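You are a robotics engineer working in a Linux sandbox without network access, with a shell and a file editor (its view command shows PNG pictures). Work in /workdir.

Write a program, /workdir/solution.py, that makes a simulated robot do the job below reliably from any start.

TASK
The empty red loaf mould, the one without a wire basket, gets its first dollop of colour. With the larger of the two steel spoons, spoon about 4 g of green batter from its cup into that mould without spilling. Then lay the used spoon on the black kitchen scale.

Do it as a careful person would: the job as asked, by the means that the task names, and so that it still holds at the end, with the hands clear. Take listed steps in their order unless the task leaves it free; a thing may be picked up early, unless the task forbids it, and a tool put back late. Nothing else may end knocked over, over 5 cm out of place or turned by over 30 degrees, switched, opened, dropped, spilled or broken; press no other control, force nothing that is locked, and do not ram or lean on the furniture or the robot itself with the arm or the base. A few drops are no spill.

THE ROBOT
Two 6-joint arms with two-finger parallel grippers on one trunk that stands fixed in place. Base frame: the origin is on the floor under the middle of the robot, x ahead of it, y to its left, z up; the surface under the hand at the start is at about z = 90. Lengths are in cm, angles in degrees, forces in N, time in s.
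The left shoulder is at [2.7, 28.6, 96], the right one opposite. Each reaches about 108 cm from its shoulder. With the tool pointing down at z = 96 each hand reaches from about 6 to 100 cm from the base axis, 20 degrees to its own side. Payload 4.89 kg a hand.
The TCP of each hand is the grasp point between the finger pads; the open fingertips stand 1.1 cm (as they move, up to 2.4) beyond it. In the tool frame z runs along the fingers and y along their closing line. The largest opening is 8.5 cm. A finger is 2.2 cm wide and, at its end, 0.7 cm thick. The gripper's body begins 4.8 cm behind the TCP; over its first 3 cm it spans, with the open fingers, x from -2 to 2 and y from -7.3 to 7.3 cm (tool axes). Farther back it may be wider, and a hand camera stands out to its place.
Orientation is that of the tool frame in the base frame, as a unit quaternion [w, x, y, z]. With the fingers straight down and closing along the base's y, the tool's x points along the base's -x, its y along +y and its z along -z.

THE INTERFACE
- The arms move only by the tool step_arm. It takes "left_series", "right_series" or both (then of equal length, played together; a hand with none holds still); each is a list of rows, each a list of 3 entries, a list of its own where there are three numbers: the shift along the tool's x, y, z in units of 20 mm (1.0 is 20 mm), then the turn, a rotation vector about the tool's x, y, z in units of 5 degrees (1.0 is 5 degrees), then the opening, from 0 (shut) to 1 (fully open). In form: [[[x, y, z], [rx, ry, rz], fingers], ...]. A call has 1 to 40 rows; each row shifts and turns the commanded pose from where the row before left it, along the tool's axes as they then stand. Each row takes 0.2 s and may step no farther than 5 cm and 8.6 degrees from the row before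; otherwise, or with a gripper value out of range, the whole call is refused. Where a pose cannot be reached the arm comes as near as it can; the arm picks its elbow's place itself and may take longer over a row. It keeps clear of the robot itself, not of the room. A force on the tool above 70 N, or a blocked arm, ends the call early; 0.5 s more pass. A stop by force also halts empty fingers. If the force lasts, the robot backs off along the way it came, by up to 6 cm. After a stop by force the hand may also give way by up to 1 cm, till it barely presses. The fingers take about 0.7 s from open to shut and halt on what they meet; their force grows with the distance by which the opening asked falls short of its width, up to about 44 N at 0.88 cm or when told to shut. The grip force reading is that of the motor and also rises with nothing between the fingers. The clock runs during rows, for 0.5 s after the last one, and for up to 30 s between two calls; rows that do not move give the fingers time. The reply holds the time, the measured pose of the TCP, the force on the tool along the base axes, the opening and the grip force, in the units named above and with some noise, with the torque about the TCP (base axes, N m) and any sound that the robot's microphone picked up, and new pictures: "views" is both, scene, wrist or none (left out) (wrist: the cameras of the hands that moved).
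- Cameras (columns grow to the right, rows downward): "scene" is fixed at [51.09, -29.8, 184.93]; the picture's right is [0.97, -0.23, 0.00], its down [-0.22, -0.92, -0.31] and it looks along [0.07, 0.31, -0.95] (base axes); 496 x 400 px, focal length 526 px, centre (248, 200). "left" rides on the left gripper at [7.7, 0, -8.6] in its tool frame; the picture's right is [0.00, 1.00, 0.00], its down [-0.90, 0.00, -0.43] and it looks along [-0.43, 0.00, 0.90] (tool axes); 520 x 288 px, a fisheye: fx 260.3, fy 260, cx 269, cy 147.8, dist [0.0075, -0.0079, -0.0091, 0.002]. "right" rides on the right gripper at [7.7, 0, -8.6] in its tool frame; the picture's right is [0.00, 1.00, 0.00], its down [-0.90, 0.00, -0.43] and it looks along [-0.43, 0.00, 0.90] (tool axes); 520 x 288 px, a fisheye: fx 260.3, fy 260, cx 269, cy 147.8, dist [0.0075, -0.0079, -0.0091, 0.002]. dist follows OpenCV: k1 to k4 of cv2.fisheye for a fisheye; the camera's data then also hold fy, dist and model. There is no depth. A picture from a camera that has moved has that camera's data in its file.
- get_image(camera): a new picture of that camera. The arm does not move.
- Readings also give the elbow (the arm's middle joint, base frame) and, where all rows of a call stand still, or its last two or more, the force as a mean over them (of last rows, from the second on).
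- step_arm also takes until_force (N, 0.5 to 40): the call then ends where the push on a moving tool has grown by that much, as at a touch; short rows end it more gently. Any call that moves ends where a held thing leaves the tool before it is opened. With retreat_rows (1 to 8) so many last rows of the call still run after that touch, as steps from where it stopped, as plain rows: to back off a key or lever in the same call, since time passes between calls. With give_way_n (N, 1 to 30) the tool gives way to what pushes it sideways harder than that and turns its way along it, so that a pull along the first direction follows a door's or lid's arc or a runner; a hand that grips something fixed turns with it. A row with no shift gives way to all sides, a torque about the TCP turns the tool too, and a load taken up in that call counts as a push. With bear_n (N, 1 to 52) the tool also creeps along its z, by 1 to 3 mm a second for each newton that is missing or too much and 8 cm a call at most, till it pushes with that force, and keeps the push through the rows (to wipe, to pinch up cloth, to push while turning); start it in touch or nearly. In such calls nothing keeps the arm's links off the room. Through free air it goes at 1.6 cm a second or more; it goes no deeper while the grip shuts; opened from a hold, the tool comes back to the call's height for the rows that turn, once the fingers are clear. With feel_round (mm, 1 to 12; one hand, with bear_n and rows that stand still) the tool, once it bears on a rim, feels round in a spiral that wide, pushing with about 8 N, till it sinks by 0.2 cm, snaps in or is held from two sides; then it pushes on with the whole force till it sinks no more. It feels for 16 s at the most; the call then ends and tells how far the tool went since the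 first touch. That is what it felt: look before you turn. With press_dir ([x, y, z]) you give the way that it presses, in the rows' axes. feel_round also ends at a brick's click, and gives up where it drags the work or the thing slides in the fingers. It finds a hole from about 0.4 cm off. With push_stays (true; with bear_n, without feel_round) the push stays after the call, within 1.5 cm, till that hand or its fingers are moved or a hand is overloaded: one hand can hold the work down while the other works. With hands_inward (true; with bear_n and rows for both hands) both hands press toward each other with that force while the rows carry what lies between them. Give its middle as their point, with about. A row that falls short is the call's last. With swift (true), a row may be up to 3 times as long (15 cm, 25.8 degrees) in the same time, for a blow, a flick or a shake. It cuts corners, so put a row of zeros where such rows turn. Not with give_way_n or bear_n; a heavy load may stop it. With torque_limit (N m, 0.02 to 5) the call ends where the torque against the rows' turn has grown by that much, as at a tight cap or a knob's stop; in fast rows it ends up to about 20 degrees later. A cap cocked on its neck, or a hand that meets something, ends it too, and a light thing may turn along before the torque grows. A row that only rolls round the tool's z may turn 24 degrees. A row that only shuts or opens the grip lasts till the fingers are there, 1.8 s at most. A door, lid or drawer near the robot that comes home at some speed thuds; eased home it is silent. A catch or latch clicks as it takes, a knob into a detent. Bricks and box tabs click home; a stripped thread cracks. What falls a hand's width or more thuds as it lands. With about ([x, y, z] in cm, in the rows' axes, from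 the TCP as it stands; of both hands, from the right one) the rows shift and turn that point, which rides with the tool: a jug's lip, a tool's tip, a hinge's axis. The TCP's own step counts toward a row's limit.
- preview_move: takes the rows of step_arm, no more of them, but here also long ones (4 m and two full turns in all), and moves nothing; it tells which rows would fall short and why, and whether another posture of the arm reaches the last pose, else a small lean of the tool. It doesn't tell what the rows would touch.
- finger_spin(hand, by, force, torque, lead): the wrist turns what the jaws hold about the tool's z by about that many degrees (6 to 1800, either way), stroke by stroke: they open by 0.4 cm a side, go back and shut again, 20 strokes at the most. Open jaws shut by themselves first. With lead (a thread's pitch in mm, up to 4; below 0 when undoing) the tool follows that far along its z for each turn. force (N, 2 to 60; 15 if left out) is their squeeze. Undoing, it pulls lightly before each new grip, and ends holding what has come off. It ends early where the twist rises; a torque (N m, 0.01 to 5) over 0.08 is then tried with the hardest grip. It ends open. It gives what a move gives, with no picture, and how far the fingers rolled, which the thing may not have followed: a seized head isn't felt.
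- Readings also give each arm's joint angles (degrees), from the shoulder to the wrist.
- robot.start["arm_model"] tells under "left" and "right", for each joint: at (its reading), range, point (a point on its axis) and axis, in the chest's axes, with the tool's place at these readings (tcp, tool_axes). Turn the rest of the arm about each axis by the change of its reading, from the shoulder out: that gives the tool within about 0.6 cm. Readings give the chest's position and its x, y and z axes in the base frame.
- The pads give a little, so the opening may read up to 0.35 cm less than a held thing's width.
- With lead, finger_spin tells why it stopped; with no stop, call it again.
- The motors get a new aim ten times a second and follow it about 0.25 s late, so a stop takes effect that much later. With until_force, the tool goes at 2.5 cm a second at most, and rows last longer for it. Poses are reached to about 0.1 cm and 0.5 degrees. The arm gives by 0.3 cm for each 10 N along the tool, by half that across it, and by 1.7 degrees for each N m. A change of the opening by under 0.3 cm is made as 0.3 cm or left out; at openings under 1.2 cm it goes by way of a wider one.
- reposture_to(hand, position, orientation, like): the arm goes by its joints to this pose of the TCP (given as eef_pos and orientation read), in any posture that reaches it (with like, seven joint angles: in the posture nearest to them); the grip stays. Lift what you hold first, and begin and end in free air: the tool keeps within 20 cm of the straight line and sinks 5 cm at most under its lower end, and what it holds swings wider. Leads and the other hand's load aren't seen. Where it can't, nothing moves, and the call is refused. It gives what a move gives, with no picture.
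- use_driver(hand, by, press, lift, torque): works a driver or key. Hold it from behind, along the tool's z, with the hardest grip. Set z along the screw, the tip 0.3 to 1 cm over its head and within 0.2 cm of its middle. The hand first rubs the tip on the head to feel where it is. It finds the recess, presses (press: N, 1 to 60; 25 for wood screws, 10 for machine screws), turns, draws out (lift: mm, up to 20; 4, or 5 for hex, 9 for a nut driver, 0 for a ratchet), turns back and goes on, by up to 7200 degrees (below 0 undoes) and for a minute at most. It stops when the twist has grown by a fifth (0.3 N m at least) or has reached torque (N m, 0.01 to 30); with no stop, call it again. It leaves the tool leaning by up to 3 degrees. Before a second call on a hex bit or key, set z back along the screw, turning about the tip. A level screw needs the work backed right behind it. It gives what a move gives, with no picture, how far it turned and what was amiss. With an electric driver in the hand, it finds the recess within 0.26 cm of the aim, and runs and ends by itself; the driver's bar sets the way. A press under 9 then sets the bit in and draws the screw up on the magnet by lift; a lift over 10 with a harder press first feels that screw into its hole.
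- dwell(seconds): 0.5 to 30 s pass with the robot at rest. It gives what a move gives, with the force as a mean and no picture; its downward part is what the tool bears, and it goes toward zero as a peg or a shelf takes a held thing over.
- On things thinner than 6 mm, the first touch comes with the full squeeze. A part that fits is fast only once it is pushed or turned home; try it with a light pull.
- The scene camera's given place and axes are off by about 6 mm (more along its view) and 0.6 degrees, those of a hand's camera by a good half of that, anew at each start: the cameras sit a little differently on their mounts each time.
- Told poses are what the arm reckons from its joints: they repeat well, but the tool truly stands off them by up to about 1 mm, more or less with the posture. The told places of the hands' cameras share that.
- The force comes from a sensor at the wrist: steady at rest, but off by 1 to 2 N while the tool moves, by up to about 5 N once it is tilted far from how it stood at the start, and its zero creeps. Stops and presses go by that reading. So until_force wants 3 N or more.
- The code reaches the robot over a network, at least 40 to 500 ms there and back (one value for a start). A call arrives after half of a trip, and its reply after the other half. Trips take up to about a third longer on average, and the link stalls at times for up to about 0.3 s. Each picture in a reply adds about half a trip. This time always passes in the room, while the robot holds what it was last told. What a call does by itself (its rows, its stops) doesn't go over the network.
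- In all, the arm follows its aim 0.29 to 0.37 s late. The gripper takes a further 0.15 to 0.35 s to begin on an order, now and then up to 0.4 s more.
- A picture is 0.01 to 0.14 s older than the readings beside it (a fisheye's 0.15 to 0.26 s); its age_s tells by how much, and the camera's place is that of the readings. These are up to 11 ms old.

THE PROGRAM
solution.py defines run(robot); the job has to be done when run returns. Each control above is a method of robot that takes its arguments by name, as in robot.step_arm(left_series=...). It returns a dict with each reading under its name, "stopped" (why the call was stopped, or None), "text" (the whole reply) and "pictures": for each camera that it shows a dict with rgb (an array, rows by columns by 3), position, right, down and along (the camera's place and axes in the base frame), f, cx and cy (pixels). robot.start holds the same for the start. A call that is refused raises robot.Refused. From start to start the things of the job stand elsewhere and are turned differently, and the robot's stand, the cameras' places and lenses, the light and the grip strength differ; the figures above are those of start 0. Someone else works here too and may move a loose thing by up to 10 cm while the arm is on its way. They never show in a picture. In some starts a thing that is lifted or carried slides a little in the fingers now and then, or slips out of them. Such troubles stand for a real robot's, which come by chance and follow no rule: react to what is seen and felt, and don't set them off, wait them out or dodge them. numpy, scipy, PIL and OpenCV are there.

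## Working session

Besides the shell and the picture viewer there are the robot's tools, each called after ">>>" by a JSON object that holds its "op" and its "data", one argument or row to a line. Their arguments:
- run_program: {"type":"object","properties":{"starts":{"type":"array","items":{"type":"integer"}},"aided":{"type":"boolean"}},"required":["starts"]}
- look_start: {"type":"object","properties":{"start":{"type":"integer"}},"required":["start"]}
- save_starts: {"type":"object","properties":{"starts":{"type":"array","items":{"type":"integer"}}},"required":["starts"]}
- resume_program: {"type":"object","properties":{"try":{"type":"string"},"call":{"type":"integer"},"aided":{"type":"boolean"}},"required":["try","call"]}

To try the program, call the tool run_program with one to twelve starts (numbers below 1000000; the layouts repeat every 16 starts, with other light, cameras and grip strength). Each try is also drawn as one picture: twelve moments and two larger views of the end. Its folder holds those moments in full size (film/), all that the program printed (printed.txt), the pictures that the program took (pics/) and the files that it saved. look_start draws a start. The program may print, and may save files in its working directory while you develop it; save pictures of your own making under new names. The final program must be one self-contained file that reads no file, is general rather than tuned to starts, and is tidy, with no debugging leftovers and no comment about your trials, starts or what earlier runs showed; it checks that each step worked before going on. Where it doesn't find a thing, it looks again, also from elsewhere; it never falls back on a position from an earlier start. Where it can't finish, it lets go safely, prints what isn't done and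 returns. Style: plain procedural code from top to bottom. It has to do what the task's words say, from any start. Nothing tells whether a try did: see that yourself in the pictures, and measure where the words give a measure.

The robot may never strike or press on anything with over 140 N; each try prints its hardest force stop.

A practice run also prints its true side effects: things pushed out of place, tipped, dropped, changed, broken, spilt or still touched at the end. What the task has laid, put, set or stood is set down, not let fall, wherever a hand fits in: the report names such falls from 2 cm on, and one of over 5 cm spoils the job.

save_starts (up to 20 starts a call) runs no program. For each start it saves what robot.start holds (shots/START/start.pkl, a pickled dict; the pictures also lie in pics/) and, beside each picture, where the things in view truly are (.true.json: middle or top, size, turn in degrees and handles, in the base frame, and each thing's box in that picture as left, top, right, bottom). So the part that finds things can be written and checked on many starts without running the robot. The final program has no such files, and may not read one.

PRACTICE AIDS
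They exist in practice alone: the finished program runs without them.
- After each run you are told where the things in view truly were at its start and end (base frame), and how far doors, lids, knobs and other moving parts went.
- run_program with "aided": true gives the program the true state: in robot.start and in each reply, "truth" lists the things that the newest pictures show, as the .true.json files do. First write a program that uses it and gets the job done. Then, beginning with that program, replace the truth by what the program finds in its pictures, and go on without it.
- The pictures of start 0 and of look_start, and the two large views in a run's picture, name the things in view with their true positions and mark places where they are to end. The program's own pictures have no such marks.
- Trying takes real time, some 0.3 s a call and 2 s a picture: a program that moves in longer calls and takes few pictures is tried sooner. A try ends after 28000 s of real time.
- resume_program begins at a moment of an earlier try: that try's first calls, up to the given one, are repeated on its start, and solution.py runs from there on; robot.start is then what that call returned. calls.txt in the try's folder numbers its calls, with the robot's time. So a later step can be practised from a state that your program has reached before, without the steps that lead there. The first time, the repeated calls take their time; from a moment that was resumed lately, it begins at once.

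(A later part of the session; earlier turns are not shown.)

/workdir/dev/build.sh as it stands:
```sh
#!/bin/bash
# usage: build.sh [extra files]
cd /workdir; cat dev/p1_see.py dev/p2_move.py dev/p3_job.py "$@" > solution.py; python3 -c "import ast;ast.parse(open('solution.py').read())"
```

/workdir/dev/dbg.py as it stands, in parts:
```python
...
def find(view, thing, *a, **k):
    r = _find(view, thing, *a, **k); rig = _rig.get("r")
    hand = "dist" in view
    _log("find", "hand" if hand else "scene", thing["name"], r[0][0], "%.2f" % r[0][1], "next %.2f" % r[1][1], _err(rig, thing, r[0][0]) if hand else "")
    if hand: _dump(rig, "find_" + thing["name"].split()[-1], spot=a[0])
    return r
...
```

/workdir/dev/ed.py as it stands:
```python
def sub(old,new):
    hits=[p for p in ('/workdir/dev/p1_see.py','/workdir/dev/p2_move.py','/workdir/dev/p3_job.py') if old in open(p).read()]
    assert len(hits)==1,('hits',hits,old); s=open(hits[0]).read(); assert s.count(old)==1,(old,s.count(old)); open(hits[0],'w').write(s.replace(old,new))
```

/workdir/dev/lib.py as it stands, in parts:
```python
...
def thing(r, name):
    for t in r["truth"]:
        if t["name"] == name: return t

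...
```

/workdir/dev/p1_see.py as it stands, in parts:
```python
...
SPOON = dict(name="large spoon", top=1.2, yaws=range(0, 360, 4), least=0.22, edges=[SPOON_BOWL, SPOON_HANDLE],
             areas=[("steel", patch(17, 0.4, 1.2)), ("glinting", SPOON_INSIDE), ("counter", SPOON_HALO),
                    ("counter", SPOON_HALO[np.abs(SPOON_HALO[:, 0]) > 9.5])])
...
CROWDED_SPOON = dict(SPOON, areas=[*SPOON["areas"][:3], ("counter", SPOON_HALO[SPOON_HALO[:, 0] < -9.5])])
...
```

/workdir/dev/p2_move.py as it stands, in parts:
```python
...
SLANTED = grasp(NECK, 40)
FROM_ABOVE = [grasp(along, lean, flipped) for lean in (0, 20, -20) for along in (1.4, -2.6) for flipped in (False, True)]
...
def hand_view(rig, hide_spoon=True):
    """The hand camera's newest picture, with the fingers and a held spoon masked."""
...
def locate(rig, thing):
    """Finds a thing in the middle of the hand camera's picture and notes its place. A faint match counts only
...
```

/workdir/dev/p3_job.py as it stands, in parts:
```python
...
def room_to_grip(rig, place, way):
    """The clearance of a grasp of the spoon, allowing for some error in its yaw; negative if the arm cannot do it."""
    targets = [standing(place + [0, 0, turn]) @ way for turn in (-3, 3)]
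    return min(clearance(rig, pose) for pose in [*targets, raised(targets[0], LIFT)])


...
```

```bash
cd /workdir; cat dev/p3_job.py
```

```text
# ---------------------------------------------------------------- taking the spoon

def room_to_grip(rig, place, way):
    """The clearance of a grasp of the spoon, allowing for some error in its yaw; negative if the arm cannot do it."""
    targets = [standing(place + [0, 0, turn]) @ way for turn in (-3, 3)]
    return min(clearance(rig, pose) for pose in [*targets, raised(targets[0], LIFT)])


def can_grip_slanted(rig, place):
    """Only with the wrist on the robot's side of the spoon, clear of tall things, and on the working side of its stop."""
    off_working = (place[2] - working_yaw(rig, place) + 180) % 360 - 180
    return np.cos(np.radians(place[2])) > 0.55 and off_working < 30 and room_to_grip(rig, place, SLANTED) > 1.5


def free_places(rig, place):
    """Places on the bare counter where the spoon could lie with its handle toward the robot, nearest first."""
    views = [hand_view(rig), scene_view(rig)]
    cup, scale = (rig["places"][thing["name"]] for thing in (CUP, SCALE))
    taken = np.vstack([carried(standing(place), SPOON_HANDLE[0]), carried(standing(cup), CUP["edges"][0][0]),
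                       carried(standing(scale), SCALE["edges"][1][0])])
    grid = np.meshgrid(place[0] + np.arange(-20, 21, 2), place[1] + np.arange(-24, 25, 2), [-45, -30])
    places = np.column_stack([values.ravel() for values in grid])
    points = carried(standing(places), patch(24, 7, 0))
    local = carried(np.linalg.inv(standing(place)), points)
    bare = np.max([sample(view["kinds"]["counter"], *project(view, points)) for view in views], axis=0)
    bare[(np.abs(local[..., :2]) < (11, 3.5)).all(-1)] = 1
    inland = points[..., 0].min(-1) - taken[:, 0].min()
    cost = np.linalg.norm(places[:, :2] - place[:2], axis=1) + 150 * (1 - bare.mean(-1)) + 2 * np.maximum(2 - inland, 0)
    return [places[i] for i in np.argsort(cost) if inland[i] > -2 and bare[i].mean() > 0.7]


def ways_to_grip(rig, place):
    """The grasps that fit, best first. One from above comes with a place to lay the spoon, where the slanted one fits."""
    if can_grip_slanted(rig, place):
        yield SLANTED, place
    rooms = [min(room_to_grip(rig, place, way), 2.5) for way in FROM_ABOVE]
    goals = free_places(rig, place)[:40]
    for index in np.argsort(np.negative(rooms), kind="stable"):
        for goal in goals if rooms[index] > -0.5 else []:
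            if room_to_grip(rig, goal, FROM_ABOVE[index]) > 1.5 and all(
                    can_grip_slanted(rig, goal + [0, 0, turn]) for turn in (-5, 5)):
                yield FROM_ABOVE[index], goal
                break


def pick_up(rig, way, spoon=SPOON):
    """Grips the spoon's handle and lifts it."""
    target = standing(rig["places"][SPOON["name"]]) @ way
    travel(rig, raised(target, LIFT))
    move(rig, [raised(target, 3.5)], look=True)
    if not still_there(rig, spoon, 0.35):
        raise Setback("the spoon is no longer where it was seen")
    target = standing(rig["places"][SPOON["name"]]) @ way
    rig["grasps_tried"] += 1
    move(rig, [raised(target, 2.0), raised(target, -0.6)], stride=0.3, until_force=4)
    height = tool_pose(rig["now"])[2, 3] - target[2, 3] + 0.25
    if height > 0.6:
        raise Setback("the fingers met something above the counter")
    move(rig, [raised(target, max(height, -0.1))])
    if not ON_EDGES < set_fingers(rig, 0.0) < 1.5:
        raise Setback("the fingers did not close on the handle")
    rig.update(hold=np.linalg.inv(way), slip=np.zeros(6), grasps_tried=0)
    move(rig, [raised(target, 1.0), raised(target, 3.0)], stride=2.0)


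def set_down(rig, target):
    """Lowers the hand toward a pose till the spoon rests, lets go and lifts the hand away."""
    travel(rig, raised(target, 3.0))
    for force in (3, 6):
        touched = move(rig, [raised(target, -1.8)], stride=0.25, until_force=force)
        height = tool_pose(rig["now"])[2, 3] - target[2, 3]
        if height < 0.8:
            break
    if not touched or height > 2:
        raise Setback("the spoon did not come to rest where it should")
    rig["hold"] = None
    set_fingers(rig, AJAR)
    move(rig, [raised(tool_pose(rig["now"]), height) for height in (1.5, LIFT)], stride=2.5)


def feel_raised_end(rig, target):
    """Feels just above a grasp for the end of the handle, which stands off the counter only if the spoon is overturned."""
    travel(rig, raised(target, LIFT))
    rig["fingers"] = 0.55
    move(rig, [raised(target, 3.0)])
    move(rig, [raised(target, 0.7)], stride=0.3, until_force=4)
    felt = set_fingers(rig, 0.0) > ON_EDGES
    set_fingers(rig, AJAR)
    move(rig, [raised(target, LIFT)])
    return felt


def swivel(way):
    """Tool poses, in the axes of a place, that stand an overturned spoon on its tip and lower its handle backward.
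    The counter keeps the bowl up, so the handle swivels between the fingers."""
    shares = np.linspace(0, 1, 25)
    slopes = np.radians(78 - 70 * shares)
    ends = np.column_stack([9 - 16 * np.cos(slopes), 0 * shares, 1 + 16 * np.sin(slopes)])
    return frame(ends, pitch=78 + 60 * shares ** 2) @ frame((7, 0, -0.2)) @ OVERTURN @ way


def right_fallen_spoon(rig):
    """Sees to it that the spoon lies hollow side up. If it cannot be swivelled as it lies, it is laid round first."""
    for _ in range(5):
        seen = locate_spoon(rig)
        place = refine(hand_view(rig), OVERTURNED_SPOON, seen)[0]
        goals = free_places(rig, place)[:40]
        way = next((way for way in AT_HANDLE_END if room_to_grip(rig, place, way) > 0), None)
        if way is None or not feel_raised_end(rig, standing(place) @ way):
            return
        for poses, goal in product((swivel(way), raised(way, 2.0)[None]), goals):
            path = standing(goal) @ poses
            if all(clearance(rig, pose) > 1 for pose in path[::6]):
                break
        else:
            raise Unfinished("there is no room to turn the spoon over")
        rig["places"][SPOON["name"]] = place
        pick_up(rig, way, OVERTURNED_SPOON)
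        travel(rig, path[0])
        move(rig, path[1:])
        rig["hold"], rig["places"][SPOON["name"]] = np.linalg.inv(path[-1]) @ raised(standing(goal), 2.0), goal
        put_back(rig)
    raise Unfinished("the spoon does not stay hollow side up")


def take_spoon(rig):
    """Ends with the spoon in the slanted grasp. One that points the wrong way is laid round first, and one that
    leans far to a side is laid flat, since it would turn over in the fingers."""
    if rig["fallen"]:
        right_fallen_spoon(rig)
    for attempt in range(5):
        ways = list(islice(ways_to_grip(rig, locate_spoon(rig)), rig["grasps_tried"] + 1))
        if not ways:
            raise Unfinished("there is no room to take the spoon by its handle")
        way, goal = ways[rig["grasps_tried"] % len(ways)]
        pick_up(rig, way)
        if way is SLANTED and measure_hold(rig) and abs(rig["slip"][5]) < 10 + 3 * attempt:
            return
        set_down(rig, standing(goal) @ frame(roll=-np.clip(rig["slip"][5], -15, 15)) @ way)
        rig["places"][SPOON["name"]] = goal
    raise Unfinished("the spoon does not sit well in the fingers")


# ---------------------------------------------------------------- spooning
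# A stroke is a list of keys for the middle of the spoon's bowl: (rows to get there, ahead, height, pitch, roll).

OVER_CUP = (3, -0.8, 15.3, 0, 0)
INTO_CUP = [(7, -0.3, 13.5, 48, 0), (4, 0.6, 9.3, 56, 0), (4, 0.6, 9.3, 56, 0)]
OUT_OF_CUP = [(1, 0.95, 7.7, 52, 0), (1, 0.3, 8.8, 45, 0), (4, -0.5, 11.4, 17, 0)]
OVER_MOULD = (6, 0, 15.3, 0, 0)
POUR = [(6, 0, 8.7, 25, 0), (12, -0.8, 7.4, 45, 80), (15, -0.8, 7.4, 45, 80), (12, 0, 8.7, 25, 0)]


def tool_for(rig, station, ahead, height, pitch, roll):
    """The tool pose that puts the spoon's bowl `ahead` of a station and at a height over it."""
    return station @ frame((ahead, 0, height), 0, pitch, roll) @ frame(-BOWL) @ np.linalg.inv(rig["hold"])


def plan_stroke(rig, options):
    """The tool poses of the first of some (station, stroke) options that leaves the arm room, else of the roomiest."""
    best = 0.0, None, None
    for station, keys in options:
        room = min(clearance(rig, tool_for(rig, station, *key[1:])) for key in keys)
        best = max(best, (room, station, np.array(keys)), key=lambda option: option[0])
        if room > 0.5:
            break
    _, station, keys = best
    if station is None:
        raise Unfinished("the arm has no room to work with the spoon")
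    steps = [np.linspace(last[1:], key[1:], int(key[0]) + 1)[1:] for last, key in zip(keys, keys[1:])]
    return [tool_for(rig, station, *values) for values in np.vstack([keys[0, 1:], *steps])]


def hover_over(rig, thing, options, *settings):
    """Brings the level bowl over a thing and makes sure of the thing's place and of the grip. Gives the stroke from there."""
    for least in (0.55, 0.5, 0.4, 0.35, 0.35):
        travel(rig, plan_stroke(rig, options(rig, *settings))[0], look=True)
        measure_hold(rig)
        if still_there(rig, thing, least):
            return plan_stroke(rig, options(rig, *settings))
        locate(rig, thing)
    raise Unfinished(f"the {thing['name']} does not stay where it is seen")


def ways_to_dip(rig, height):
    """Into the cup so steeply that the bowl runs empty and the fingers stay off the rim, then down to a height in the
    batter and quickly out and level."""
    cup, dip = rig["places"][CUP["name"]], [(3, 1.15, height, 56, 0)] * 2
    for turn in (-45, -60, -30, -15, 0):
        yield standing([*cup[:2], working_yaw(rig, cup) + turn]), [OVER_CUP, *INTO_CUP, *dip, *OUT_OF_CUP, OVER_CUP]


def ways_to_pour(rig):
    mould = standing(rig["places"][MOULD["name"]])
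    for spot in carried(mould, np.array([[along, 0, 0] for along in (0, 4, -4, 8, -8)])):
        for rise in (0, 1.5, 3.0):
            for turn in (0, 10, -10, 18):
                yield standing([*spot[:2], working_yaw(rig, spot) + turn], COUNTER + rise), [OVER_MOULD, *POUR, OVER_MOULD]


def ways_to_lay(rig):
    """Across the middle of the pan, beyond the display; with the bowl a little down where the wrist needs to be higher."""
    scale = standing(rig["places"][SCALE["name"]])
    pan = max(carried(scale, np.array([[1.8, 0, 0], [-1.8, 0, 0]])), key=lambda point: point[0])
    for pitch, back in sorted(product(range(0, 25, 4), (1.5, 3, 4.5, 6)), key=lambda way: way[0] + 3 * way[1]):
        for yaw in (-50, -60, -40, -70):
            yield standing([*pan[:2], yaw]), [(0, BOWL[0] - back, 15.3, 0, 0), (1, BOWL[0] - back, SCALE["top"] + BOWL[2], pitch, 0)]


def scoop(rig):
    """Dips till the spoon holds the right amount: each centimetre deeper brings up some three grams more."""
    height = 6.48
    for attempt in range(10):
        move(rig, hover_over(rig, CUP, ways_to_dip, height), look=True)
        measure_hold(rig)
        grams = measure_load(rig)
        if abs(grams - WANTED_GRAMS) < 0.45 + 0.07 * attempt:
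            print(f"The spoon holds about {grams:.1f} g of batter.")
            return
        height = np.clip(height + np.clip((grams - WANTED_GRAMS) / 4, -0.4, 0.4), 5.6, 7.5)
    raise Unfinished("the spoon does not bring up the right amount of batter")


def dollop_in_mould(rig):
    """Looks for green on the mould's floor, if need be from either side of the spoon."""
    here, mould = tool_pose(rig["now"]), standing(rig["places"][MOULD["name"]])
    for aside in (0, 3, -3):
        if aside:
            move(rig, [here @ frame((0, aside, 0))], look=True)
        if area_share(hand_view(rig), "green", patch(28, 8, 0.6, (57, 17)), mould) > 0.005:
            return True
    return False


def pour(rig):
    """Tips the batter into the mould, and checks that it has left the spoon and lies in there."""
    for _ in range(3):
        path = hover_over(rig, MOULD, ways_to_pour)
        rig["tipped"] = True
        move(rig, path, look=True)
        measure_hold(rig)
        if measure_load(rig) < 0.5:
            break
    else:
        raise Unfinished("the batter does not come off the spoon")
    if not dollop_in_mould(rig):
        raise Unfinished("no batter is to be seen in the mould")
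    rig["served"] = True


def spoon_on_scale(rig):
    scale = rig["places"][SCALE["name"]]
    travel(rig, viewpoint(rig, SCALE, scale), look=True)
    return find(hand_view(rig), SPOON_ON_PAN, scale, (6, 4), COUNTER + SCALE["top"])[0][1] > SPOON_ON_PAN["least"]


def lay_on_scale(rig):
    set_down(rig, hover_over(rig, SCALE, ways_to_lay)[-1])
    if not spoon_on_scale(rig):
        raise Setback("the spoon is not to be seen on the scale")


def put_back(rig):
    set_down(rig, standing(rig["places"][SPOON["name"]]) @ np.linalg.inv(rig["hold"]))


# ---------------------------------------------------------------- the job

def set_up(robot):
    """Takes the right hand out of the way and sets the left fingers ajar."""
    rig = dict(robot=robot, arm=arm_model(robot.start), camera_shift=measure_camera_shift(robot.start), places={},
               fingers=AJAR, hold=None, slip=np.zeros(6), grasps_tried=0, fallen=False, tipped=False, served=False)
    right = tool_pose(robot.start, "right")
    rows = rows_through(right, [frame(RIGHT_HAND_REST - right[:3, 3]) @ right], 1.0, 4.0)
    rig["now"] = robot.step_arm(right_series=rows, left_series=[[[0, 0, 0], [0, 0, 0], AJAR]] * len(rows))
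    return rig


def back_off(rig):
    """Lifts the hand straight up above the things, and opens it if it is empty."""
    if rig["hold"] is None:
        set_fingers(rig, AJAR)
    here = tool_pose(rig["now"])
    move(rig, [raised(here, max(COUNTER + 17 - here[2, 3], 0))], stride=2.0)


def work(rig):
    """Does those steps of the job that are still open."""
    for thing in (SCALE, MOULD, CUP):
        if thing["name"] not in rig["places"]:
            locate(rig, thing)
    if rig["hold"] is not None and rig["now"]["left_opening"] < ON_EDGES:
        put_back(rig)
    if rig["hold"] is None:
        if rig["served"] and spoon_on_scale(rig):
            return
        take_spoon(rig)
    if not rig["tipped"]:
        scoop(rig)
    if not rig["served"]:
        pour(rig)
    lay_on_scale(rig)


def let_go(rig):
    """Frees the hand: a spoon that it still holds goes on the scale, or else back where it lay."""
    for put_away in (lay_on_scale, put_back):
        try:
            back_off(rig)
            if rig["hold"] is not None:
                put_away(rig)
                return put_away is lay_on_scale
        except (Setback, Unfinished, rig["robot"].Refused) as trouble:
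            print("While letting go:", trouble)
    return False


def run(robot):
    rig = set_up(robot)
    for attempt in range(30):
        try:
            if attempt:
                back_off(rig)
            work(rig)
            print("The batter is in the mould and the spoon lies on the scale.")
            return
        except (Setback, robot.Refused) as setback:
            print("Setback:", setback)
        except Unfinished as reason:
            print("Giving up:", reason)
            break
    laid = let_go(rig)
    if not rig["served"]:
        print("Not done: spooning the batter into the mould.")
    if not laid:
        print("Not done: laying the spoon on the scale.")
```

View /workdir/v/s110e.png

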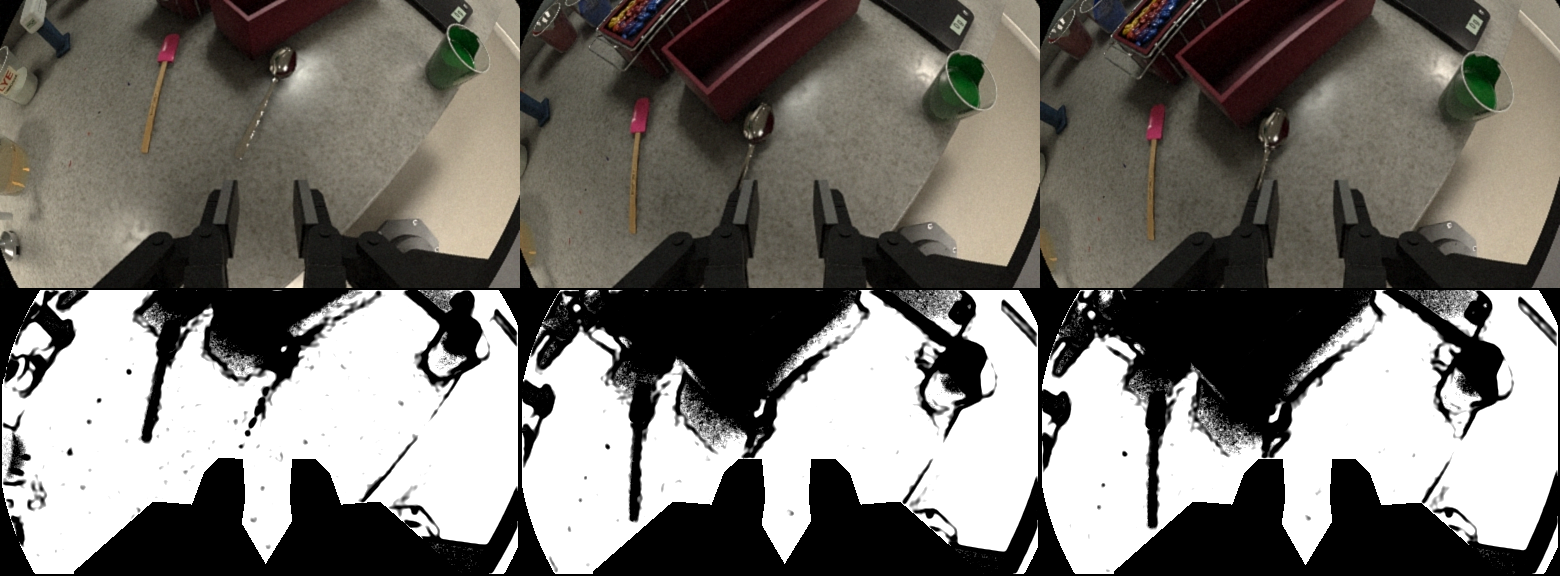

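```bash
cd /workdir; cat dev/t_f3.py; cat dev/dbg.py; cat dev/y4.py; ls runs/035_start110; cat runs/035_start110/printed.txt; ls runs
```

```text
import sys, pickle, os, glob
os.chdir('/workdir'); exec(open('dev/p1_see.py').read()+open('dev/p2_move.py').read())
np.set_printoptions(precision=2,suppress=True,linewidth=200)
from PIL import Image
W=Image.new('RGB',(1560,576))
for i,f in enumerate(sorted(glob.glob('runs/035_*/d*_find_*.pkl'))[1:]):
    rig=pickle.load(open(f,'rb')); A=hand_view(rig)
    for guess in ([77.9,20.1,-66],[80.3,8,88]):
        p,s=refine(A,SPOON,guess); P=standing(p)[None]
        print(i,p,f"{s:.2f} o{outline_score(A,SPOON['edges'],P)[0]:.2f}",np.array([area_share(A,k,q,P)[0] for k,q in SPOON['areas']]))
    W.paste(Image.fromarray(rig['now']['pictures']['left']['rgb']),(520*i,0)); W.paste(Image.fromarray((A['kinds']['counter']*255).astype(np.uint8)),(520*i,288))
W.save('v/s110e.png')


# ---- debug
import pickle, time as _time
np.set_printoptions(precision=2, suppress=True, linewidth=200)
_N = {'large spoon': 'spoon', 'cup of green batter': 'cup of green batter', 'empty mould': 'empty loaf mould', 'kitchen scale': 'kitchen scale'}
_n = [0]
def _truth(rig, name):
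    return next((t for t in rig["now"].get("truth") or [] if t["name"] == _N.get(name, name)), None)
def _dump(rig, tag, **kw):
    _n[0] += 1
    pickle.dump(dict({k: v for k, v in rig.items() if k != "robot"}, **kw), open(f"d{_n[0]:02d}_{tag}.pkl", "wb"))
def _err(rig, thing, place):
    t = _truth(rig, thing["name"])
    if not t: return ""
    per = 360 if thing["name"] == "large spoon" else 1 if thing is CUP else 90
    return "err %s %.1f tilt %s" % (place[:2] - t["centre"][:2], (place[2] - t["yaw"] + per / 2) % per - per / 2, t.get("tilt"))
_find, _still, _move, _climb, _setup = find, still_there, move, climb, set_up
_rig, _last = {}, [0]
def climb(*a, **k):
    r = _climb(*a, **k); _last[0] = r; return r
def find(view, thing, *a, **k):
    r = _find(view, thing, *a, **k); rig = _rig.get("r")
    hand = "dist" in view
    _log("find", "hand" if hand else "scene", thing["name"], r[0][0], "%.2f" % r[0][1], "next %.2f" % r[1][1], _err(rig, thing, r[0][0]) if hand else "")
    if hand: _dump(rig, "find_" + thing["name"].split()[-1], spot=a[0])
    return r
def still_there(rig, thing, least):
    _dump(rig, "near_" + thing["name"].split()[-1])
    r = _still(rig, thing, least)
    _log("near", thing["name"], _last[0][0], "%.2f" % _last[0][1], _err(rig, thing, _last[0][0]))
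    return r
def move(rig, targets, **k):
    _rig["r"] = rig
    try:
        return _move(rig, targets, **k)
    finally:
        n = rig["now"]
        if n["stopped"] or k.get("until_force") or not len(targets):
            _log("  t", n["t"], np.array(n["left_eef_pos"]), "open", n["left_opening"], n["left_gripper_force"], "F", n["left_contact_force"], str(n["stopped"])[:60])
def set_up(robot):
    r = _setup(robot); _log("shift", r["camera_shift"]); return r

def _log(*a):
    open("log.txt", "a").write(" ".join(map(str, a)) + "\n")
_mh, _ml = measure_hold, measure_load
def measure_hold(rig):
    _dump(rig, "hold")
    r = _mh(rig); t = _truth(rig, "spoon"); P = tool_pose(rig["now"]) @ rig["hold"]
    _log("hold t", rig["now"]["t"], r, rig["slip"], "%.2f" % _fits[-1], "open", rig["now"]["left_opening"], *(("centre err", carried(P, np.array([[0, 0, .9]]))[0] - t["centre"], "tilt", t["tilt"], "est %.0f" % np.degrees(np.arccos(P[2, 2]))) if t else ()))
    return r
def measure_load(rig):
    _dump(rig, "load")
    r = _ml(rig); _log("load %.2f" % r, "%.2f" % _fits[-1]); print("load %.2f" % r, end="; "); return r
_fits = []
def climb(*a, **k):
    r = _climb(*a, **k); _last[0] = r; _hist.append(r[1]); _fits.append(max(_hist[-4:])); return r
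_hist = []
_dm, _sd = dollop_in_mould, set_down
def dollop_in_mould(rig):
    r = _dm(rig); _dump(rig, "dollop"); _log("dollop", r, rig["now"]["t"]); return r
def set_down(rig, target):
    _log("set_down", target[:3, 3], "lean %.0f" % np.degrees(np.arccos(-target[2, 2]))); return _sd(rig, target)
_ps = 0


def set_up(robot):
    return dict(robot=robot, arm=arm_model(robot.start), camera_shift=np.array([0.61, 0.18, -0.59]), now=robot.start,
               places={CUP["name"]: np.array([61.7, -7, 0]), MOULD["name"]: np.array([88.5, 1.7, 88]), SCALE["name"]: np.array([75, -27, 0]), SPOON["name"]: np.array([66, -1, 0.])},
               fingers=AJAR, hold=None, slip=np.zeros(6), grasps_tried=0, fallen=True, tipped=False, served=False)
_fr = feel_raised_end
def feel_raised_end(rig, target):
    t = _truth(rig, "spoon"); r = _fr(rig, target); print("felt", int(r), t and (t["yaw"], t["tilt"]), end="; "); _log("felt", r); return r
calls.txt
d01_find_spoon.pkl
d02_find_spoon.pkl
d03_find_spoon.pkl
d04_find_spoon.pkl
film
film.png
log.txt
pics
printed.txt
solution.py
Giving up: there is no room to take the spoon by its handle
Not done: spooning the batter into the mould.
Not done: laying the spoon on the scale.
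002_start0
003_start13
004_start3
005_start25
006_start25
007_start25
008_start25
011_start0
011_start11
011_start14
011_start2
011_start5
011_start8
012_start16
012_start18
012_start21
012_start24
012_start27
012_start29
013_start24
014_start25
015_start18
015_start24
015_start29
015_start32
015_start33
015_start36
015_start38
015_start39
015_start42
015_start44
015_start47
015_start5
016_start24
016_start29
016_start32
016_start33
016_start39
016_start5
017_start0
017_start13
017_start19
017_start25
017_start3
017_start47
017_start7
017_start9
018_start0
018_start13
018_start19
018_start25
018_start3
018_start47
018_start7
018_start9
019_start0
019_start13
019_start19
019_start25
019_start3
019_start47
019_start7
019_start9
020_start13
020_start19
020_start25
020_start3
021_start0
021_start13
021_start19
021_start2
021_start25
021_start3
022_start0
022_start13
022_start25
022_start3
023_start13
023_start19
023_start25
023_start3
024_start1
024_start10
024_start12
024_start15
024_start17
024_start20
024_start22
024_start23
024_start26
024_start28
024_start4
024_start6
025_start23
026_start23
027_start23
028_start0
028_start13
028_start19
028_start23
028_start25
028_start3
029_start100
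029_start101
029_start102
029_start103
029_start104
029_start105
029_start106
029_start107
029_start108
029_start109
029_start110
029_start111
030_start110
031_start100
031_start101
031_start103
032_start110
033_start100
033_start101
033_start103
033_start105
034_start101
035_start110
```

```bash
cd /workdir; cat runs/035_start110/log.txt; OMP_NUM_THREADS=1 python3 dev/t_f3.py; cat dev/t_fallen.py; cat dev/t_fallen2.py; cat dev/t_near.py | head -50
```

```text
find hand large spoon [ 79.    -2.48 281.16] 0.12 next 0.10 err [  1.1  -22.58] -12.8 tilt 17
find scene large spoon [ 77.98  20.   292.11] 0.18 next 0.14 
find hand large spoon [80.24  8.63 86.97] 0.17 next 0.10 err [  2.34 -11.47] 153.0 tilt 17
find hand large spoon [80.29  7.76 88.22] 0.23 next 0.11 err [  2.39 -12.34] 154.2 tilt 17
find hand large spoon [80.52  8.32 89.4 ] 0.19 next 0.10 err [  2.62 -11.78] 155.4 tilt 17
  t 362.6 [ 69.58  20.33 111.78] open 3.0 0.1 F [1.1, 1.3, 0.9] None
  t 365.1 [ 69.58  20.33 111.78] open 3.0 0.1 F [0.9, 1.3, 0.9] None
0 [ 77.99  20.28 -65.43] 0.13 o0.44 [0.97 0.73 0.71 0.6 ]
0 [80.25  8.63 87.02] 0.17 o0.46 [0.93 0.75 0.69 0.75]
1 [ 78.05  20.71 -71.38] 0.05 o0.34 [0.97 0.81 0.66 0.3 ]
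1 [80.3   7.77 88.23] 0.23 o0.54 [1.   0.86 0.71 0.7 ]
2 [ 78.17  20.73 -72.38] 0.06 o0.34 [0.97 0.86 0.64 0.32]
2 [80.53  8.32 89.39] 0.19 o0.55 [0.96 0.72 0.68 0.73]
import sys, pickle, os, glob
os.chdir('/workdir'); exec(open('dev/p1_see.py').read()+open('dev/p2_move.py').read())
np.set_printoptions(precision=1,suppress=True,linewidth=200)
from multiprocessing import Pool
def one(f):
    rig=pickle.load(open(f,'rb'))
    if rig['hold'] is not None: return []
    t=next((t for t in rig['now']['truth'] if t['name']=='spoon'),None); view=hand_view(rig); out=[]
    for name,T in (('strict',SPOON),('fallen',FALLEN_SPOON)):
        for p,s in find(view,T,rig['spot'],(16,16)):
            d=np.linalg.norm(p[:2]-t['centre'][:2]) if t else 99
            out.append((name,'true' if d<1.5 else 'near' if d<12 else 'false',round(float(s),2),f,p))
    return out
fs=sorted(glob.glob('runs/024_*/d*_find_*.pkl'))
with Pool(os.cpu_count()) as P: R=sum(P.map(one,fs),[])
for name in ('strict','fallen'):
    print(name,'true',sorted(r[2] for r in R if r[:2]==(name,'true'))[:12])
    print(name,'near',sorted(r[2] for r in R if r[:2]==(name,'near'))[-8:])
    for r in sorted((r for r in R if r[:2]==(name,'false')),key=lambda r:-r[2])[:8]: print('  ',r[2:])
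import sys, pickle, os, glob
os.chdir('/workdir'); exec(open('dev/p1_see.py').read()+open('dev/p2_move.py').read())
np.set_printoptions(precision=1,suppress=True,linewidth=200)
from multiprocessing import Pool
H=SPOON_HALO
MODELS=dict(a=dict(SPOON,areas=SPOON['areas'][:2]+[('counter',H[H[:,0]<6]),('counter',H[H[:,0]<-9.5])]), b=dict(SPOON,areas=SPOON['areas'][:3]+[('counter',H[H[:,0]<-9.5])]))
def one(f):
    rig=pickle.load(open(f,'rb'))
    if rig['hold'] is not None: return []
    t=next((t for t in rig['now']['truth'] if t['name']=='spoon'),None); view=hand_view(rig); out=[]
    for name,T in MODELS.items():
        for p,s in find(view,T,rig['spot'],(16,16)):
            d=np.linalg.norm(p[:2]-t['centre'][:2]) if t else 99
            out.append((name,'true' if d<1.5 else 'near' if d<12 else 'false',round(float(s),2),f,p))
    return out
fs=sorted(glob.glob('runs/024_*/d*_find_*.pkl'))
with Pool(os.cpu_count()) as P: R=sum(P.map(one,fs),[])
for name in MODELS:
    print(name,'true',sorted(r[2] for r in R if r[:2]==(name,'true'))[:12])
    print(name,'near',sorted(r[2] for r in R if r[:2]==(name,'near'))[-8:])
    for r in sorted((r for r in R if r[:2]==(name,'false')),key=lambda r:-r[2])[:8]: print('  ',r[2:])

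exec(open('/workdir/dev/t_over.py').read().split("if __name__")[0])
run='029_start110'; rig=rig_of(run)
for n in (189,190,193,204):
    A=view_of(rig,run,n)
    for k,T in dict(MODELS,strict=SPOON).items(): print(n,k,[(p,round(s,2)) for p,s in find(A,T,np.array([70,8.]),(16,16))])
import sys, pickle, glob
exec(open('/tmp/base.py').read())
np.set_printoptions(precision=2, suppress=True, linewidth=200)
TH={'spoon':(SPOON,'spoon',0),'batter':(CUP,'cup of green batter',0),'mould':(MOULD,'empty loaf mould',0),'scale':(SCALE,'kitchen scale',90)}
g=np.random.default_rng(0)
def fit(view,thing,seen):
    spread=np.array([0.3,0.3,1.2*(len(thing['yaws'])>1)])
    def score(places): return outline_score(view,thing['edges'],standing(places))-0.02*np.linalg.norm((places-seen)*[1,1,.3],axis=1)**2
    return climb(score,seen,spread)
for key,(th,n,a) in TH.items():
    T,F,E=[],[],[]
    for f in sorted(sum([glob.glob(f'runs/{r}_start*/d*_near_{key}.pkl') for r in sys.argv[1:]],[])):
        rig=pickle.load(open(f,'rb')); t=next((t for t in rig['now']['truth'] if t['name']==n),None)
        if not t: continue
        true=np.array([*t['centre'][:2],t['yaw']+a]); seen=rig['places'][th['name']]
        if np.linalg.norm(true[:2]-seen[:2])>1.5: continue
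        v=hand_view(rig); p,s=fit(v,th,seen); T.append((round(s,2),f[5:22])); E.append(np.linalg.norm(p[:2]-true[:2]))
        for k in range(4):
            ang=g.uniform(0,6.28) if k>1 else np.radians(seen[2]+180*k)
            F.append(fit(v,th,seen+g.uniform(3,10)*np.array([np.cos(ang),np.sin(ang),0]))[1])
    print(key,len(T),'true',sorted(T)[:3],'median %.2f'%np.median([t[0] for t in T]),'false',np.sort(F)[-5:],'err',np.sort(E)[-3:])
```

```bash
cd /workdir; cat dev/t_slips.py; OMP_NUM_THREADS=1 python3 dev/t_slips.py 2>&1 | tail -60; nproc
```

```text
import glob,re
for d in sorted(glob.glob('runs/0[12][0-9]_*')+glob.glob('runs/033_*')):
    if int(d[5:8])<17: continue
    try: L=open(d+'/log.txt').read().splitlines()
    except: continue
    calls=[l.split() for l in open(d+'/calls.txt')]; dw=[float(c[1]) for c in calls if c[-1]=='dwell']
    G=[]; near=None
    for i,l in enumerate(L):
        m=re.match(r'near large spoon \[(.*?)\] (\S+) err \[(.*?)\] (\S+) tilt (\S+)',l)
        if m: near=m; continue
        m=re.match(r'  t (\S+) \[(.*?)\] open (\S+) (\S+) F',l)
        if not m: continue
        t,o,f=float(m[1]),float(m[3]),float(m[4])
        if near and f>10 and o>0.2:
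            import numpy as np
            p=np.array(near[1].split(),float); e=np.array(near[3].split(),float); tcp=np.array(m[2].split(),float)
            a=np.radians(p[2]); along=(tcp[:2]-p[:2])@[np.cos(a),np.sin(a)]; lat=e@[-np.sin(a),np.cos(a)]
            G.append(dict(t=t,o=o,f=f,tilt=near[5],along=along,lat=lat,z=tcp[2],yaw=float(near[4]),end=None,sd=False)); near=None
        elif G and G[-1]['end'] is None and o>2:
            G[-1]['end']=t; G[-1]['slip']=not(G[-1]['sd'] and m[2] and float(m[2].split()[2])<95.2)
        if G and i+1<len(L) and L[i+1].startswith('set_down'): G[-1]['sd']=True
        if G and i and L[i-1].startswith('set_down'): G[-1]['sd']=True
    print(d[5:],'F%.0f'%G[0]['f'] if G else '',' '.join(f"[x{g['along']:.1f} z{g['z']-90:.1f} t{g['tilt']} {'SLIP@%.0f'%(g['end']-g['t']-3) if g.get('slip') else ''}]" for g in G))
017_start3  
017_start47  
017_start7  
017_start9  
018_start0 F42 [x1.4 z2.6 t0 ] [x0.4 z2.7 t0 ]
018_start13 F42 [x0.4 z2.8 t0 ]
018_start19 F28 [x0.4 z2.7 t0 ]
018_start25 F26 [x0.4 z2.7 t0 ]
018_start3 F35 [x0.4 z2.7 t0 ]
018_start47 F37 [x1.3 z2.5 t14 ] [x0.3 z2.7 t14 ]
018_start7 F39 [x0.5 z2.8 t17 ] [x0.4 z2.7 t17 ]
018_start9 F22 [x0.4 z2.7 t0 ]
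019_start0 F42 [x1.5 z2.6 t0 ] [x0.6 z2.8 t0 SLIP@61]
019_start13 F42 [x0.5 z2.8 t0 ]
019_start19 F28 [x0.6 z2.7 t0 ]
019_start25 F26 [x0.5 z2.7 t0 ]
019_start3 F36 [x0.6 z2.7 t0 ]
019_start47 F36 [x1.4 z2.6 t17 SLIP@2] [x1.4 z2.6 t4 ] [x0.6 z2.7 t0 SLIP@6] [x1.4 z2.5 t14 SLIP@4] [x0.5 z2.7 t0 SLIP@4] [x0.4 z2.8 t0 SLIP@58]
019_start7 F40 [x-2.6 z2.6 t0 ] [x0.5 z2.7 t0 ]
019_start9 F21 [x0.6 z2.7 t0 ] [x0.5 z2.8 t4 ] [x0.5 z2.7 t4 ]
020_start13 F42 [x0.5 z2.8 t0 ]
020_start19 F28 [x0.6 z2.6 t0 ]
020_start25 F26 [x0.6 z2.7 t0 ]
020_start3 F34 [x0.5 z2.6 t0 ]
021_start0 F43 [x1.3 z2.6 t0 ] [x0.5 z2.7 t2 ]
021_start13 F43 [x0.5 z2.8 t0 ]
021_start19 F28 [x0.5 z2.7 t17 ] [x0.6 z2.7 t4 ]
021_start2 F42 [x1.4 z2.6 t0 SLIP@2] [x1.5 z2.6 t0 ] [x0.5 z2.7 t0 ]
021_start25 F26 [x0.6 z2.7 t0 ]
021_start3 F35 [x0.5 z2.7 t0 ]
022_start0 F42 [x1.4 z2.6 t0 ] [x0.6 z2.8 t0 ]
022_start13 F43 [x0.6 z2.8 t0 ]
022_start25 F25 [x0.5 z2.7 t0 ]
022_start3 F36 [x0.6 z2.7 t0 ]
023_start13 F42 [x0.5 z2.8 t0 ]
023_start19 F28 [x0.5 z2.6 t0 ]
023_start25 F26 [x0.5 z2.7 t0 ]
023_start3 F35 [x0.5 z2.7 t0 ]
024_start1 F41 [x1.4 z2.6 t0 ] [x0.7 z2.8 t0 SLIP@56]
024_start10 F33 [x1.4 z2.6 t0 ] [x0.5 z2.7 t0 SLIP@6] [x1.4 z2.6 t17 ] [x0.5 z2.8 t17 SLIP@2] [x0.5 z2.8 t14 SLIP@2] [x0.6 z2.7 t0 SLIP@5] [x0.6 z2.7 t14 SLIP@57]
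024_start12 F26 [x1.4 z2.5 t14 ] [x0.5 z2.7 t0 SLIP@50]
024_start15 F36 [x1.4 z2.6 t0 ] [x0.5 z2.8 t0 ]
024_start17 F27 [x1.3 z2.6 t0 ] [x0.5 z2.7 t4 ]
024_start20 F31 [x1.4 z2.5 t0 SLIP@2] [x1.4 z2.6 t14 SLIP@2] [x1.4 z2.5 t0 ] [x0.5 z2.7 t0 ]
024_start22 F36 [x1.4 z2.6 t0 ] [x0.6 z2.8 t4 ]
024_start23 F28 [x1.4 z2.6 t0 ] [x0.6 z2.7 t0 SLIP@63]
024_start26 F39 [x1.4 z2.5 t0 ] [x0.6 z2.7 t4 ]
024_start28 F34 [x1.4 z2.6 t14 ] [x0.5 z2.8 t0 ]
024_start4 F26 [x1.4 z2.7 t0 ] [x0.5 z2.7 t0 SLIP@1] [x0.5 z2.7 t14 ]
024_start6 F36 [x1.3 z2.6 t0 ] [x0.6 z2.7 t17 ]
028_start0 F42 [x1.4 z2.6 t0 ] [x0.5 z2.7 t4 ]
028_start13 F42 [x0.5 z2.8 t17 ]
028_start19 F28 [x0.5 z2.7 t0 ]
028_start23 F28 [x1.4 z2.6 t14 ] [x0.6 z2.7 t14 SLIP@157]
028_start25 F26 [x0.6 z2.7 t0 ]
028_start3 F36 [x0.6 z2.7 t0 ]
033_start100 F42 [x1.4 z2.5 t0 ] [x0.5 z2.7 t0 ] [x-5.2 z2.9 t0 SLIP@15] [x0.6 z2.7 t0 ] [x-5.2 z2.8 t4 SLIP@18] [x-2.6 z2.5 t4 ] [x0.6 z2.7 t4 ] [x-5.2 z2.8 t2 ] [x-3.0 z2.5 t177 ] [x-8.2 z2.8 t177 ] [x0.6 z2.7 t2 SLIP@2] [x0.5 z2.7 t0 SLIP@2] [x0.5 z2.8 t0 ] [x-5.2 z2.8 t4 SLIP@14] [x0.6 z2.7 t2 ] [x-5.2 z2.8 t4 ] [x-8.2 z2.8 t177 SLIP@11]
033_start101 F28 [x1.4 z2.5 t0 SLIP@4] [x1.4 z2.5 t14 SLIP@7] [x1.4 z2.5 t17 SLIP@5] [x1.4 z2.5 t17 ] [x0.5 z2.7 t17 ] [x-5.2 z2.8 t0 ] [x-3.0 z2.6 t177 ] [x-7.8 z2.8 t177 SLIP@9] [x0.5 z2.7 t4 ] [x-5.2 z2.8 t0 SLIP@4] [x1.3 z2.5 t14 ] [x0.5 z2.7 t14 ] [x0.6 z2.7 t0 ] [x-5.1 z2.8 t0 SLIP@3] [x0.5 z2.7 t14 SLIP@1] [x0.6 z2.7 t14 ] [x-5.1 z2.8 t14 SLIP@29]
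033_start103 F38 [x-2.5 z2.6 t0 ] [x0.6 z2.8 t0 ] [x-5.2 z2.9 t14 SLIP@-1] [x-2.7 z2.6 t2 ] [x0.6 z2.8 t0 ] [x-5.2 z2.9 t14 SLIP@-1] [x1.4 z2.6 t4 ] [x0.6 z2.8 t0 ] [x-5.2 z2.9 t14 ]
033_start105 F26 [x0.5 z2.8 t0 ] [x-5.2 z2.9 t0 ] [x-3.0 z2.6 t177 ] [x-8.1 z2.9 t177 ] [x0.5 z2.8 t0 ] [x-5.2 z2.8 t0 ] [x-3.0 z2.7 t177 ] [x-7.8 z2.9 t177 ]
2
```

```bash
cd /workdir; wc -l runs/03[025]_start110/calls.txt; tail -25 runs/035_start110/calls.txt; tail -30 runs/032_start110/calls.txt | head -40; cat dev/ed.py; cat runs/032_start110/printed.txt
```

```text
  88 runs/030_start110/calls.txt
 103 runs/032_start110/calls.txt
 160 runs/035_start110/calls.txt
 351 total
136 321.6 s step_arm
137 322.6 s step_arm
138 324.9 s step_arm
139 326.3 s step_arm
140 327.4 s step_arm
141 329.9 s step_arm
142 331.5 s step_arm
143 333.6 s step_arm
144 335.1 s step_arm
145 337.4 s step_arm
146 339.1 s step_arm
147 340.3 s dwell
148 342.2 s step_arm
149 343.1 s step_arm
150 347.9 s step_arm
151 348.8 s get_image
152 353.5 s step_arm
153 356.6 s step_arm
154 358.2 s get_image
155 359.8 s step_arm
156 360.8 s get_image
157 362.6 s step_arm
158 363.6 s step_arm
159 365.1 s step_arm
160 366.1 s step_arm
74 186.1 s step_arm
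75 188.2 s step_arm
76 190.2 s step_arm
77 191.7 s step_arm
78 193.1 s step_arm
79 194.9 s step_arm
80 199.0 s step_arm
81 200.4 s step_arm
82 203.0 s step_arm
83 204.8 s step_arm
84 206.4 s step_arm
85 207.6 s dwell
86 209.7 s step_arm
87 210.7 s step_arm
88 214.8 s step_arm
89 215.8 s get_image
90 219.8 s step_arm
91 221.2 s step_arm
92 223.5 s step_arm
93 225.6 s step_arm
94 227.6 s step_arm
95 229.1 s step_arm
96 230.5 s step_arm
97 232.3 s step_arm
98 236.4 s step_arm
99 237.8 s step_arm
100 240.4 s step_arm
101 242.2 s step_arm
102 249.1 s step_arm
103 255.1 s step_arm
def sub(old,new):
    hits=[p for p in ('/workdir/dev/p1_see.py','/workdir/dev/p2_move.py','/workdir/dev/p3_job.py') if old in open(p).read()]
    assert len(hits)==1,('hits',hits,old); s=open(hits[0]).read(); assert s.count(old)==1,(old,s.count(old)); open(hits[0],'w').write(s.replace(old,new))
154.1 [ 75.33  28.85 105.84] open 2.95 F [-0.3, -0.2, 0.9] [74.4, 19.9, 91.0] -98.0 177 None
155.9 [75.45 28.79 96.29] open 2.95 F [-0.3, 0.1, 1.3] [74.4, 19.9, 91.0] -98.0 177 None
159.8 [75.62 28.67 92.58] open 2.95 F [-0.2, 0.3, 2.3] [74.4, 19.9, 91.0] -98.0 177 stopped in row 15 (left hand):
161.2 [75.61 28.65 92.82] open 2.95 F [0.1, 0.1, 1.0] [74.4, 19.9, 91.0] -98.0 177 None
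163.8 [75.61 28.65 92.82] open 1.25 F [0.1, -0.1, 1.0] [74.4, 19.9, 91.0] -98.0 177 None
165.6 [75.52 28.61 95.81] open 1.25 F [0.6, 0.5, 0.8] [74.3, 19.9, 94.0] -98.0 177 None
168.6 [ 75.37  27.85 106.7 ] open 0.0 F [0.5, 0.6, 0.6] [75.4, 27.6, 91.0] -119.0 177 None
the spoon has slipped out of the fingers
193.1 [ 79.81  35.15 105.86] open 2.95 F [-0.2, 0.0, 0.4] [75.4, 27.6, 91.0] -119.0 177 None
194.9 [79.72 35.05 96.37] open 2.95 F [-0.1, -0.2, 1.1] [75.4, 27.6, 91.0] -119.0 177 None
199.0 [79.34 34.68 92.55] open 2.95 F [-0.2, 0.3, 2.4] [75.4, 27.6, 91.0] -119.0 177 stopped in row 16 (left hand):
200.4 [79.32 34.69 92.78] open 2.95 F [-0.2, -0.2, 1.4] [75.4, 27.6, 91.0] -119.0 177 None
203.0 [79.32 34.69 92.78] open 1.25 F [-0.2, -0.3, 1.4] [75.4, 27.6, 91.0] -119.0 177 None
204.8 [79.37 34.7  95.83] open 1.25 F [-0.6, -0.2, 0.7] [75.4, 27.6, 94.0] -119.0 177 None
207.6 [ 79.29  34.19 106.81] open 0.0 F [0.1, -0.1, 0.9] [76.4, 30.0, 91.0] -121.0 177 None
the spoon has slipped out of the fingers
230.5 [ 80.94  37.21 105.81] open 2.95 F [-0.3, 0.5, 1.7] [76.4, 30.0, 91.0] -122.0 177 None
232.3 [80.83 37.16 96.33] open 2.95 F [0.2, -0.4, 1.2] [76.4, 30.0, 91.0] -122.0 177 None
236.4 [80.76 37.02 92.56] open 2.95 F [-0.1, -0.4, 2.0] [76.4, 30.0, 91.0] -122.0 177 stopped in row 17 (left hand):
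237.8 [80.63 37.05 92.74] open 2.95 F [-0.5, -0.1, 1.7] [76.4, 30.0, 91.0] -122.0 177 None
240.4 [80.63 37.06 92.75] open 1.25 F [-0.3, 0.0, 1.5] [76.3, 30.1, 91.0] -121.0 177 None
242.2 [80.69 36.99 95.87] open 1.25 F [-0.8, 0.2, 0.5] [76.4, 30.0, 94.1] -121.0 176 None
249.1 [ 82.26  30.08 107.59] open 1.25 F [3.2, 1.1, 0.6] [85.2, 28.4, 99.9] -31.0 77 None
255.1 [72.8  35.59 94.9 ] open 1.25 F [1.1, 0.6, 1.4] [79.3, 31.9, 92.7] -30.0 16 None
Traceback (most recent call last):
  File "solution.py", line 983, in run
    right_fallen_spoon(rig); print(_truth(rig, "spoon")); return
    ~~~~~~~~~~~~~~~~~~^^^^^
  File "solution.py", line 680, in right_fallen_spoon
    move(rig, path[1:])
    ~~~~^^^^^^^^^^^^^^^
  File "solution.py", line 966, in move
    return _m(rig, targets, **k)
  File "solution.py", line 934, in move
    if n["stopped"] or k.get("until_force") or not targets:
                                                   ^^^^^^^
ValueError: The truth value of an array with more than one element is ambiguous. Use a.any() or a.all()
```

```bash
cd /workdir/dev; python3 - <<'E'
from ed import sub
sub('''def locate(rig, thing):
    """Finds a thing in the middle of the hand camera's picture and notes its place. A faint match counts only
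    where another view has shown the thing well."""''','''def locate(rig, thing, usable=lambda place: True):
    """Finds a thing in the middle of the hand camera's picture and notes its place. A faint match counts only
    where another view has shown the thing well."""''')
sub('''            place, score = find(hand_view(rig), thing, spot, (16, 16))[0]
''','''            place, score = next((match for match in find(hand_view(rig), thing, spot, (16, 16)) if usable(match[0])), (spot, 0))
''')
sub('''

def locate_spoon(rig):
    """Looks for the spoon lying free, and then for it with its bowl against another thing."""
    try:
        return locate(rig, SPOON)
    except Unfinished:
        return locate(rig, CROWDED_SPOON)
''','')
sub('''def free_places(rig, place):''','''def locate_spoon(rig):
    """Looks for a spoon that the hand has room to take: lying free, or else with its bowl against another thing."""
    def usable(place):
        return any(room_to_grip(rig, place, way) > -0.5 for way in [*FROM_ABOVE, SLANTED])

    try:
        return locate(rig, SPOON, usable)
    except Unfinished:
        return locate(rig, CROWDED_SPOON, usable)


def free_places(rig, place):''')
E
cd ..; dev/build.sh dev/dbg.py dev/y4.py; sed -n 145,152p runs/029_start110/calls.txt
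```

```text
145 374.1 s step_arm
146 382.0 s step_arm
147 383.1 s dwell
148 385.3 s step_arm
149 386.2 s step_arm
150 390.2 s step_arm
151 391.6 s get_image
152 399.2 s step_arm
```

>>> {"op": "resume_program", "data": {
  "try": "029_start110",
  "call": 149,
  "aided": true
}}

```text
start 110: the program ran to its end; ended at 794 s after 169 calls; force stops 0; side effects: none; picture: runs/036_start110/film.png
truly, at the start (base frame, cm): spoon middle [62.6, 52.8, 90.9], turned 127.0 degrees; cup of green batter middle [61.7, -7.0, 95.0], turned -110.0 degrees; empty loaf mould middle [88.5, 1.7, 94.7], turned -92.0 degrees; kitchen scale pan top [76.8, -27.0, 91.8], turned -90.0 degrees; kitchen scale tare button middle [66.4, -32.5, 91.9], slid to -0.0 (shut 0.0, open 0.2); kitchen scale middle [75.0, -27.0, 90.9], turned -90.0 degrees
truly, at the end (base frame, cm): spoon middle [76.0, -25.6, 92.7], turned -50.0 degrees; cup of green batter middle [59.6, -10.9, 95.0], turned -115.0 degrees; empty loaf mould middle [88.8, 1.6, 94.7], turned -93.0 degrees; kitchen scale pan top [76.8, -27.0, 91.8], turned -90.0 degrees; kitchen scale middle [75.0, -27.0, 90.9], turned -90.0 degrees; kitchen scale tare button middle [66.4, -32.5, 91.9], slid to -0.0 (shut 0.0, open 0.2); wire basket middle [106.4, 5.2, 95.7], turned -79.0 degrees; rainbow soap loaf middle [106.5, 5.0, 95.2]; loaf mould middle [106.5, 5.0, 95.3], turned -79.0 degrees
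truly, parts that move: kitchen scale tare button slides from 0 (shut) to 2 (open) mm: -0 at the start, -0 to -0 on the way, -0 at the end; dial turns from 0 (shut) to 355 (open) degrees: 0 at the start, 0 to 0 on the way, 0 at the end; top left drawer unit drawer slides from 0 (shut) to 475 (open) mm: 0 at the start, 0 to 0 on the way, 0 at the end
felt 0 (-66.0, 17); Setback: the spoon has slipped out of the fingers
felt 0 (-58.0, 14); Setback: the spoon has slipped out of the fingers
felt 0 (-57.0, 17); Setback: the spoon has slipped out of the fingers
felt 0 (-42.0, 2); Setback: the spoon has slipped out of the fingers
felt 0 (-23.0, 2); load 4.50; load 7.60; load 1.10; load 1.61; load 4.20; The spoon holds about 4.2 g of batter.
load 0.00; The batter is in the mould and the spoon lies on the scale.
```

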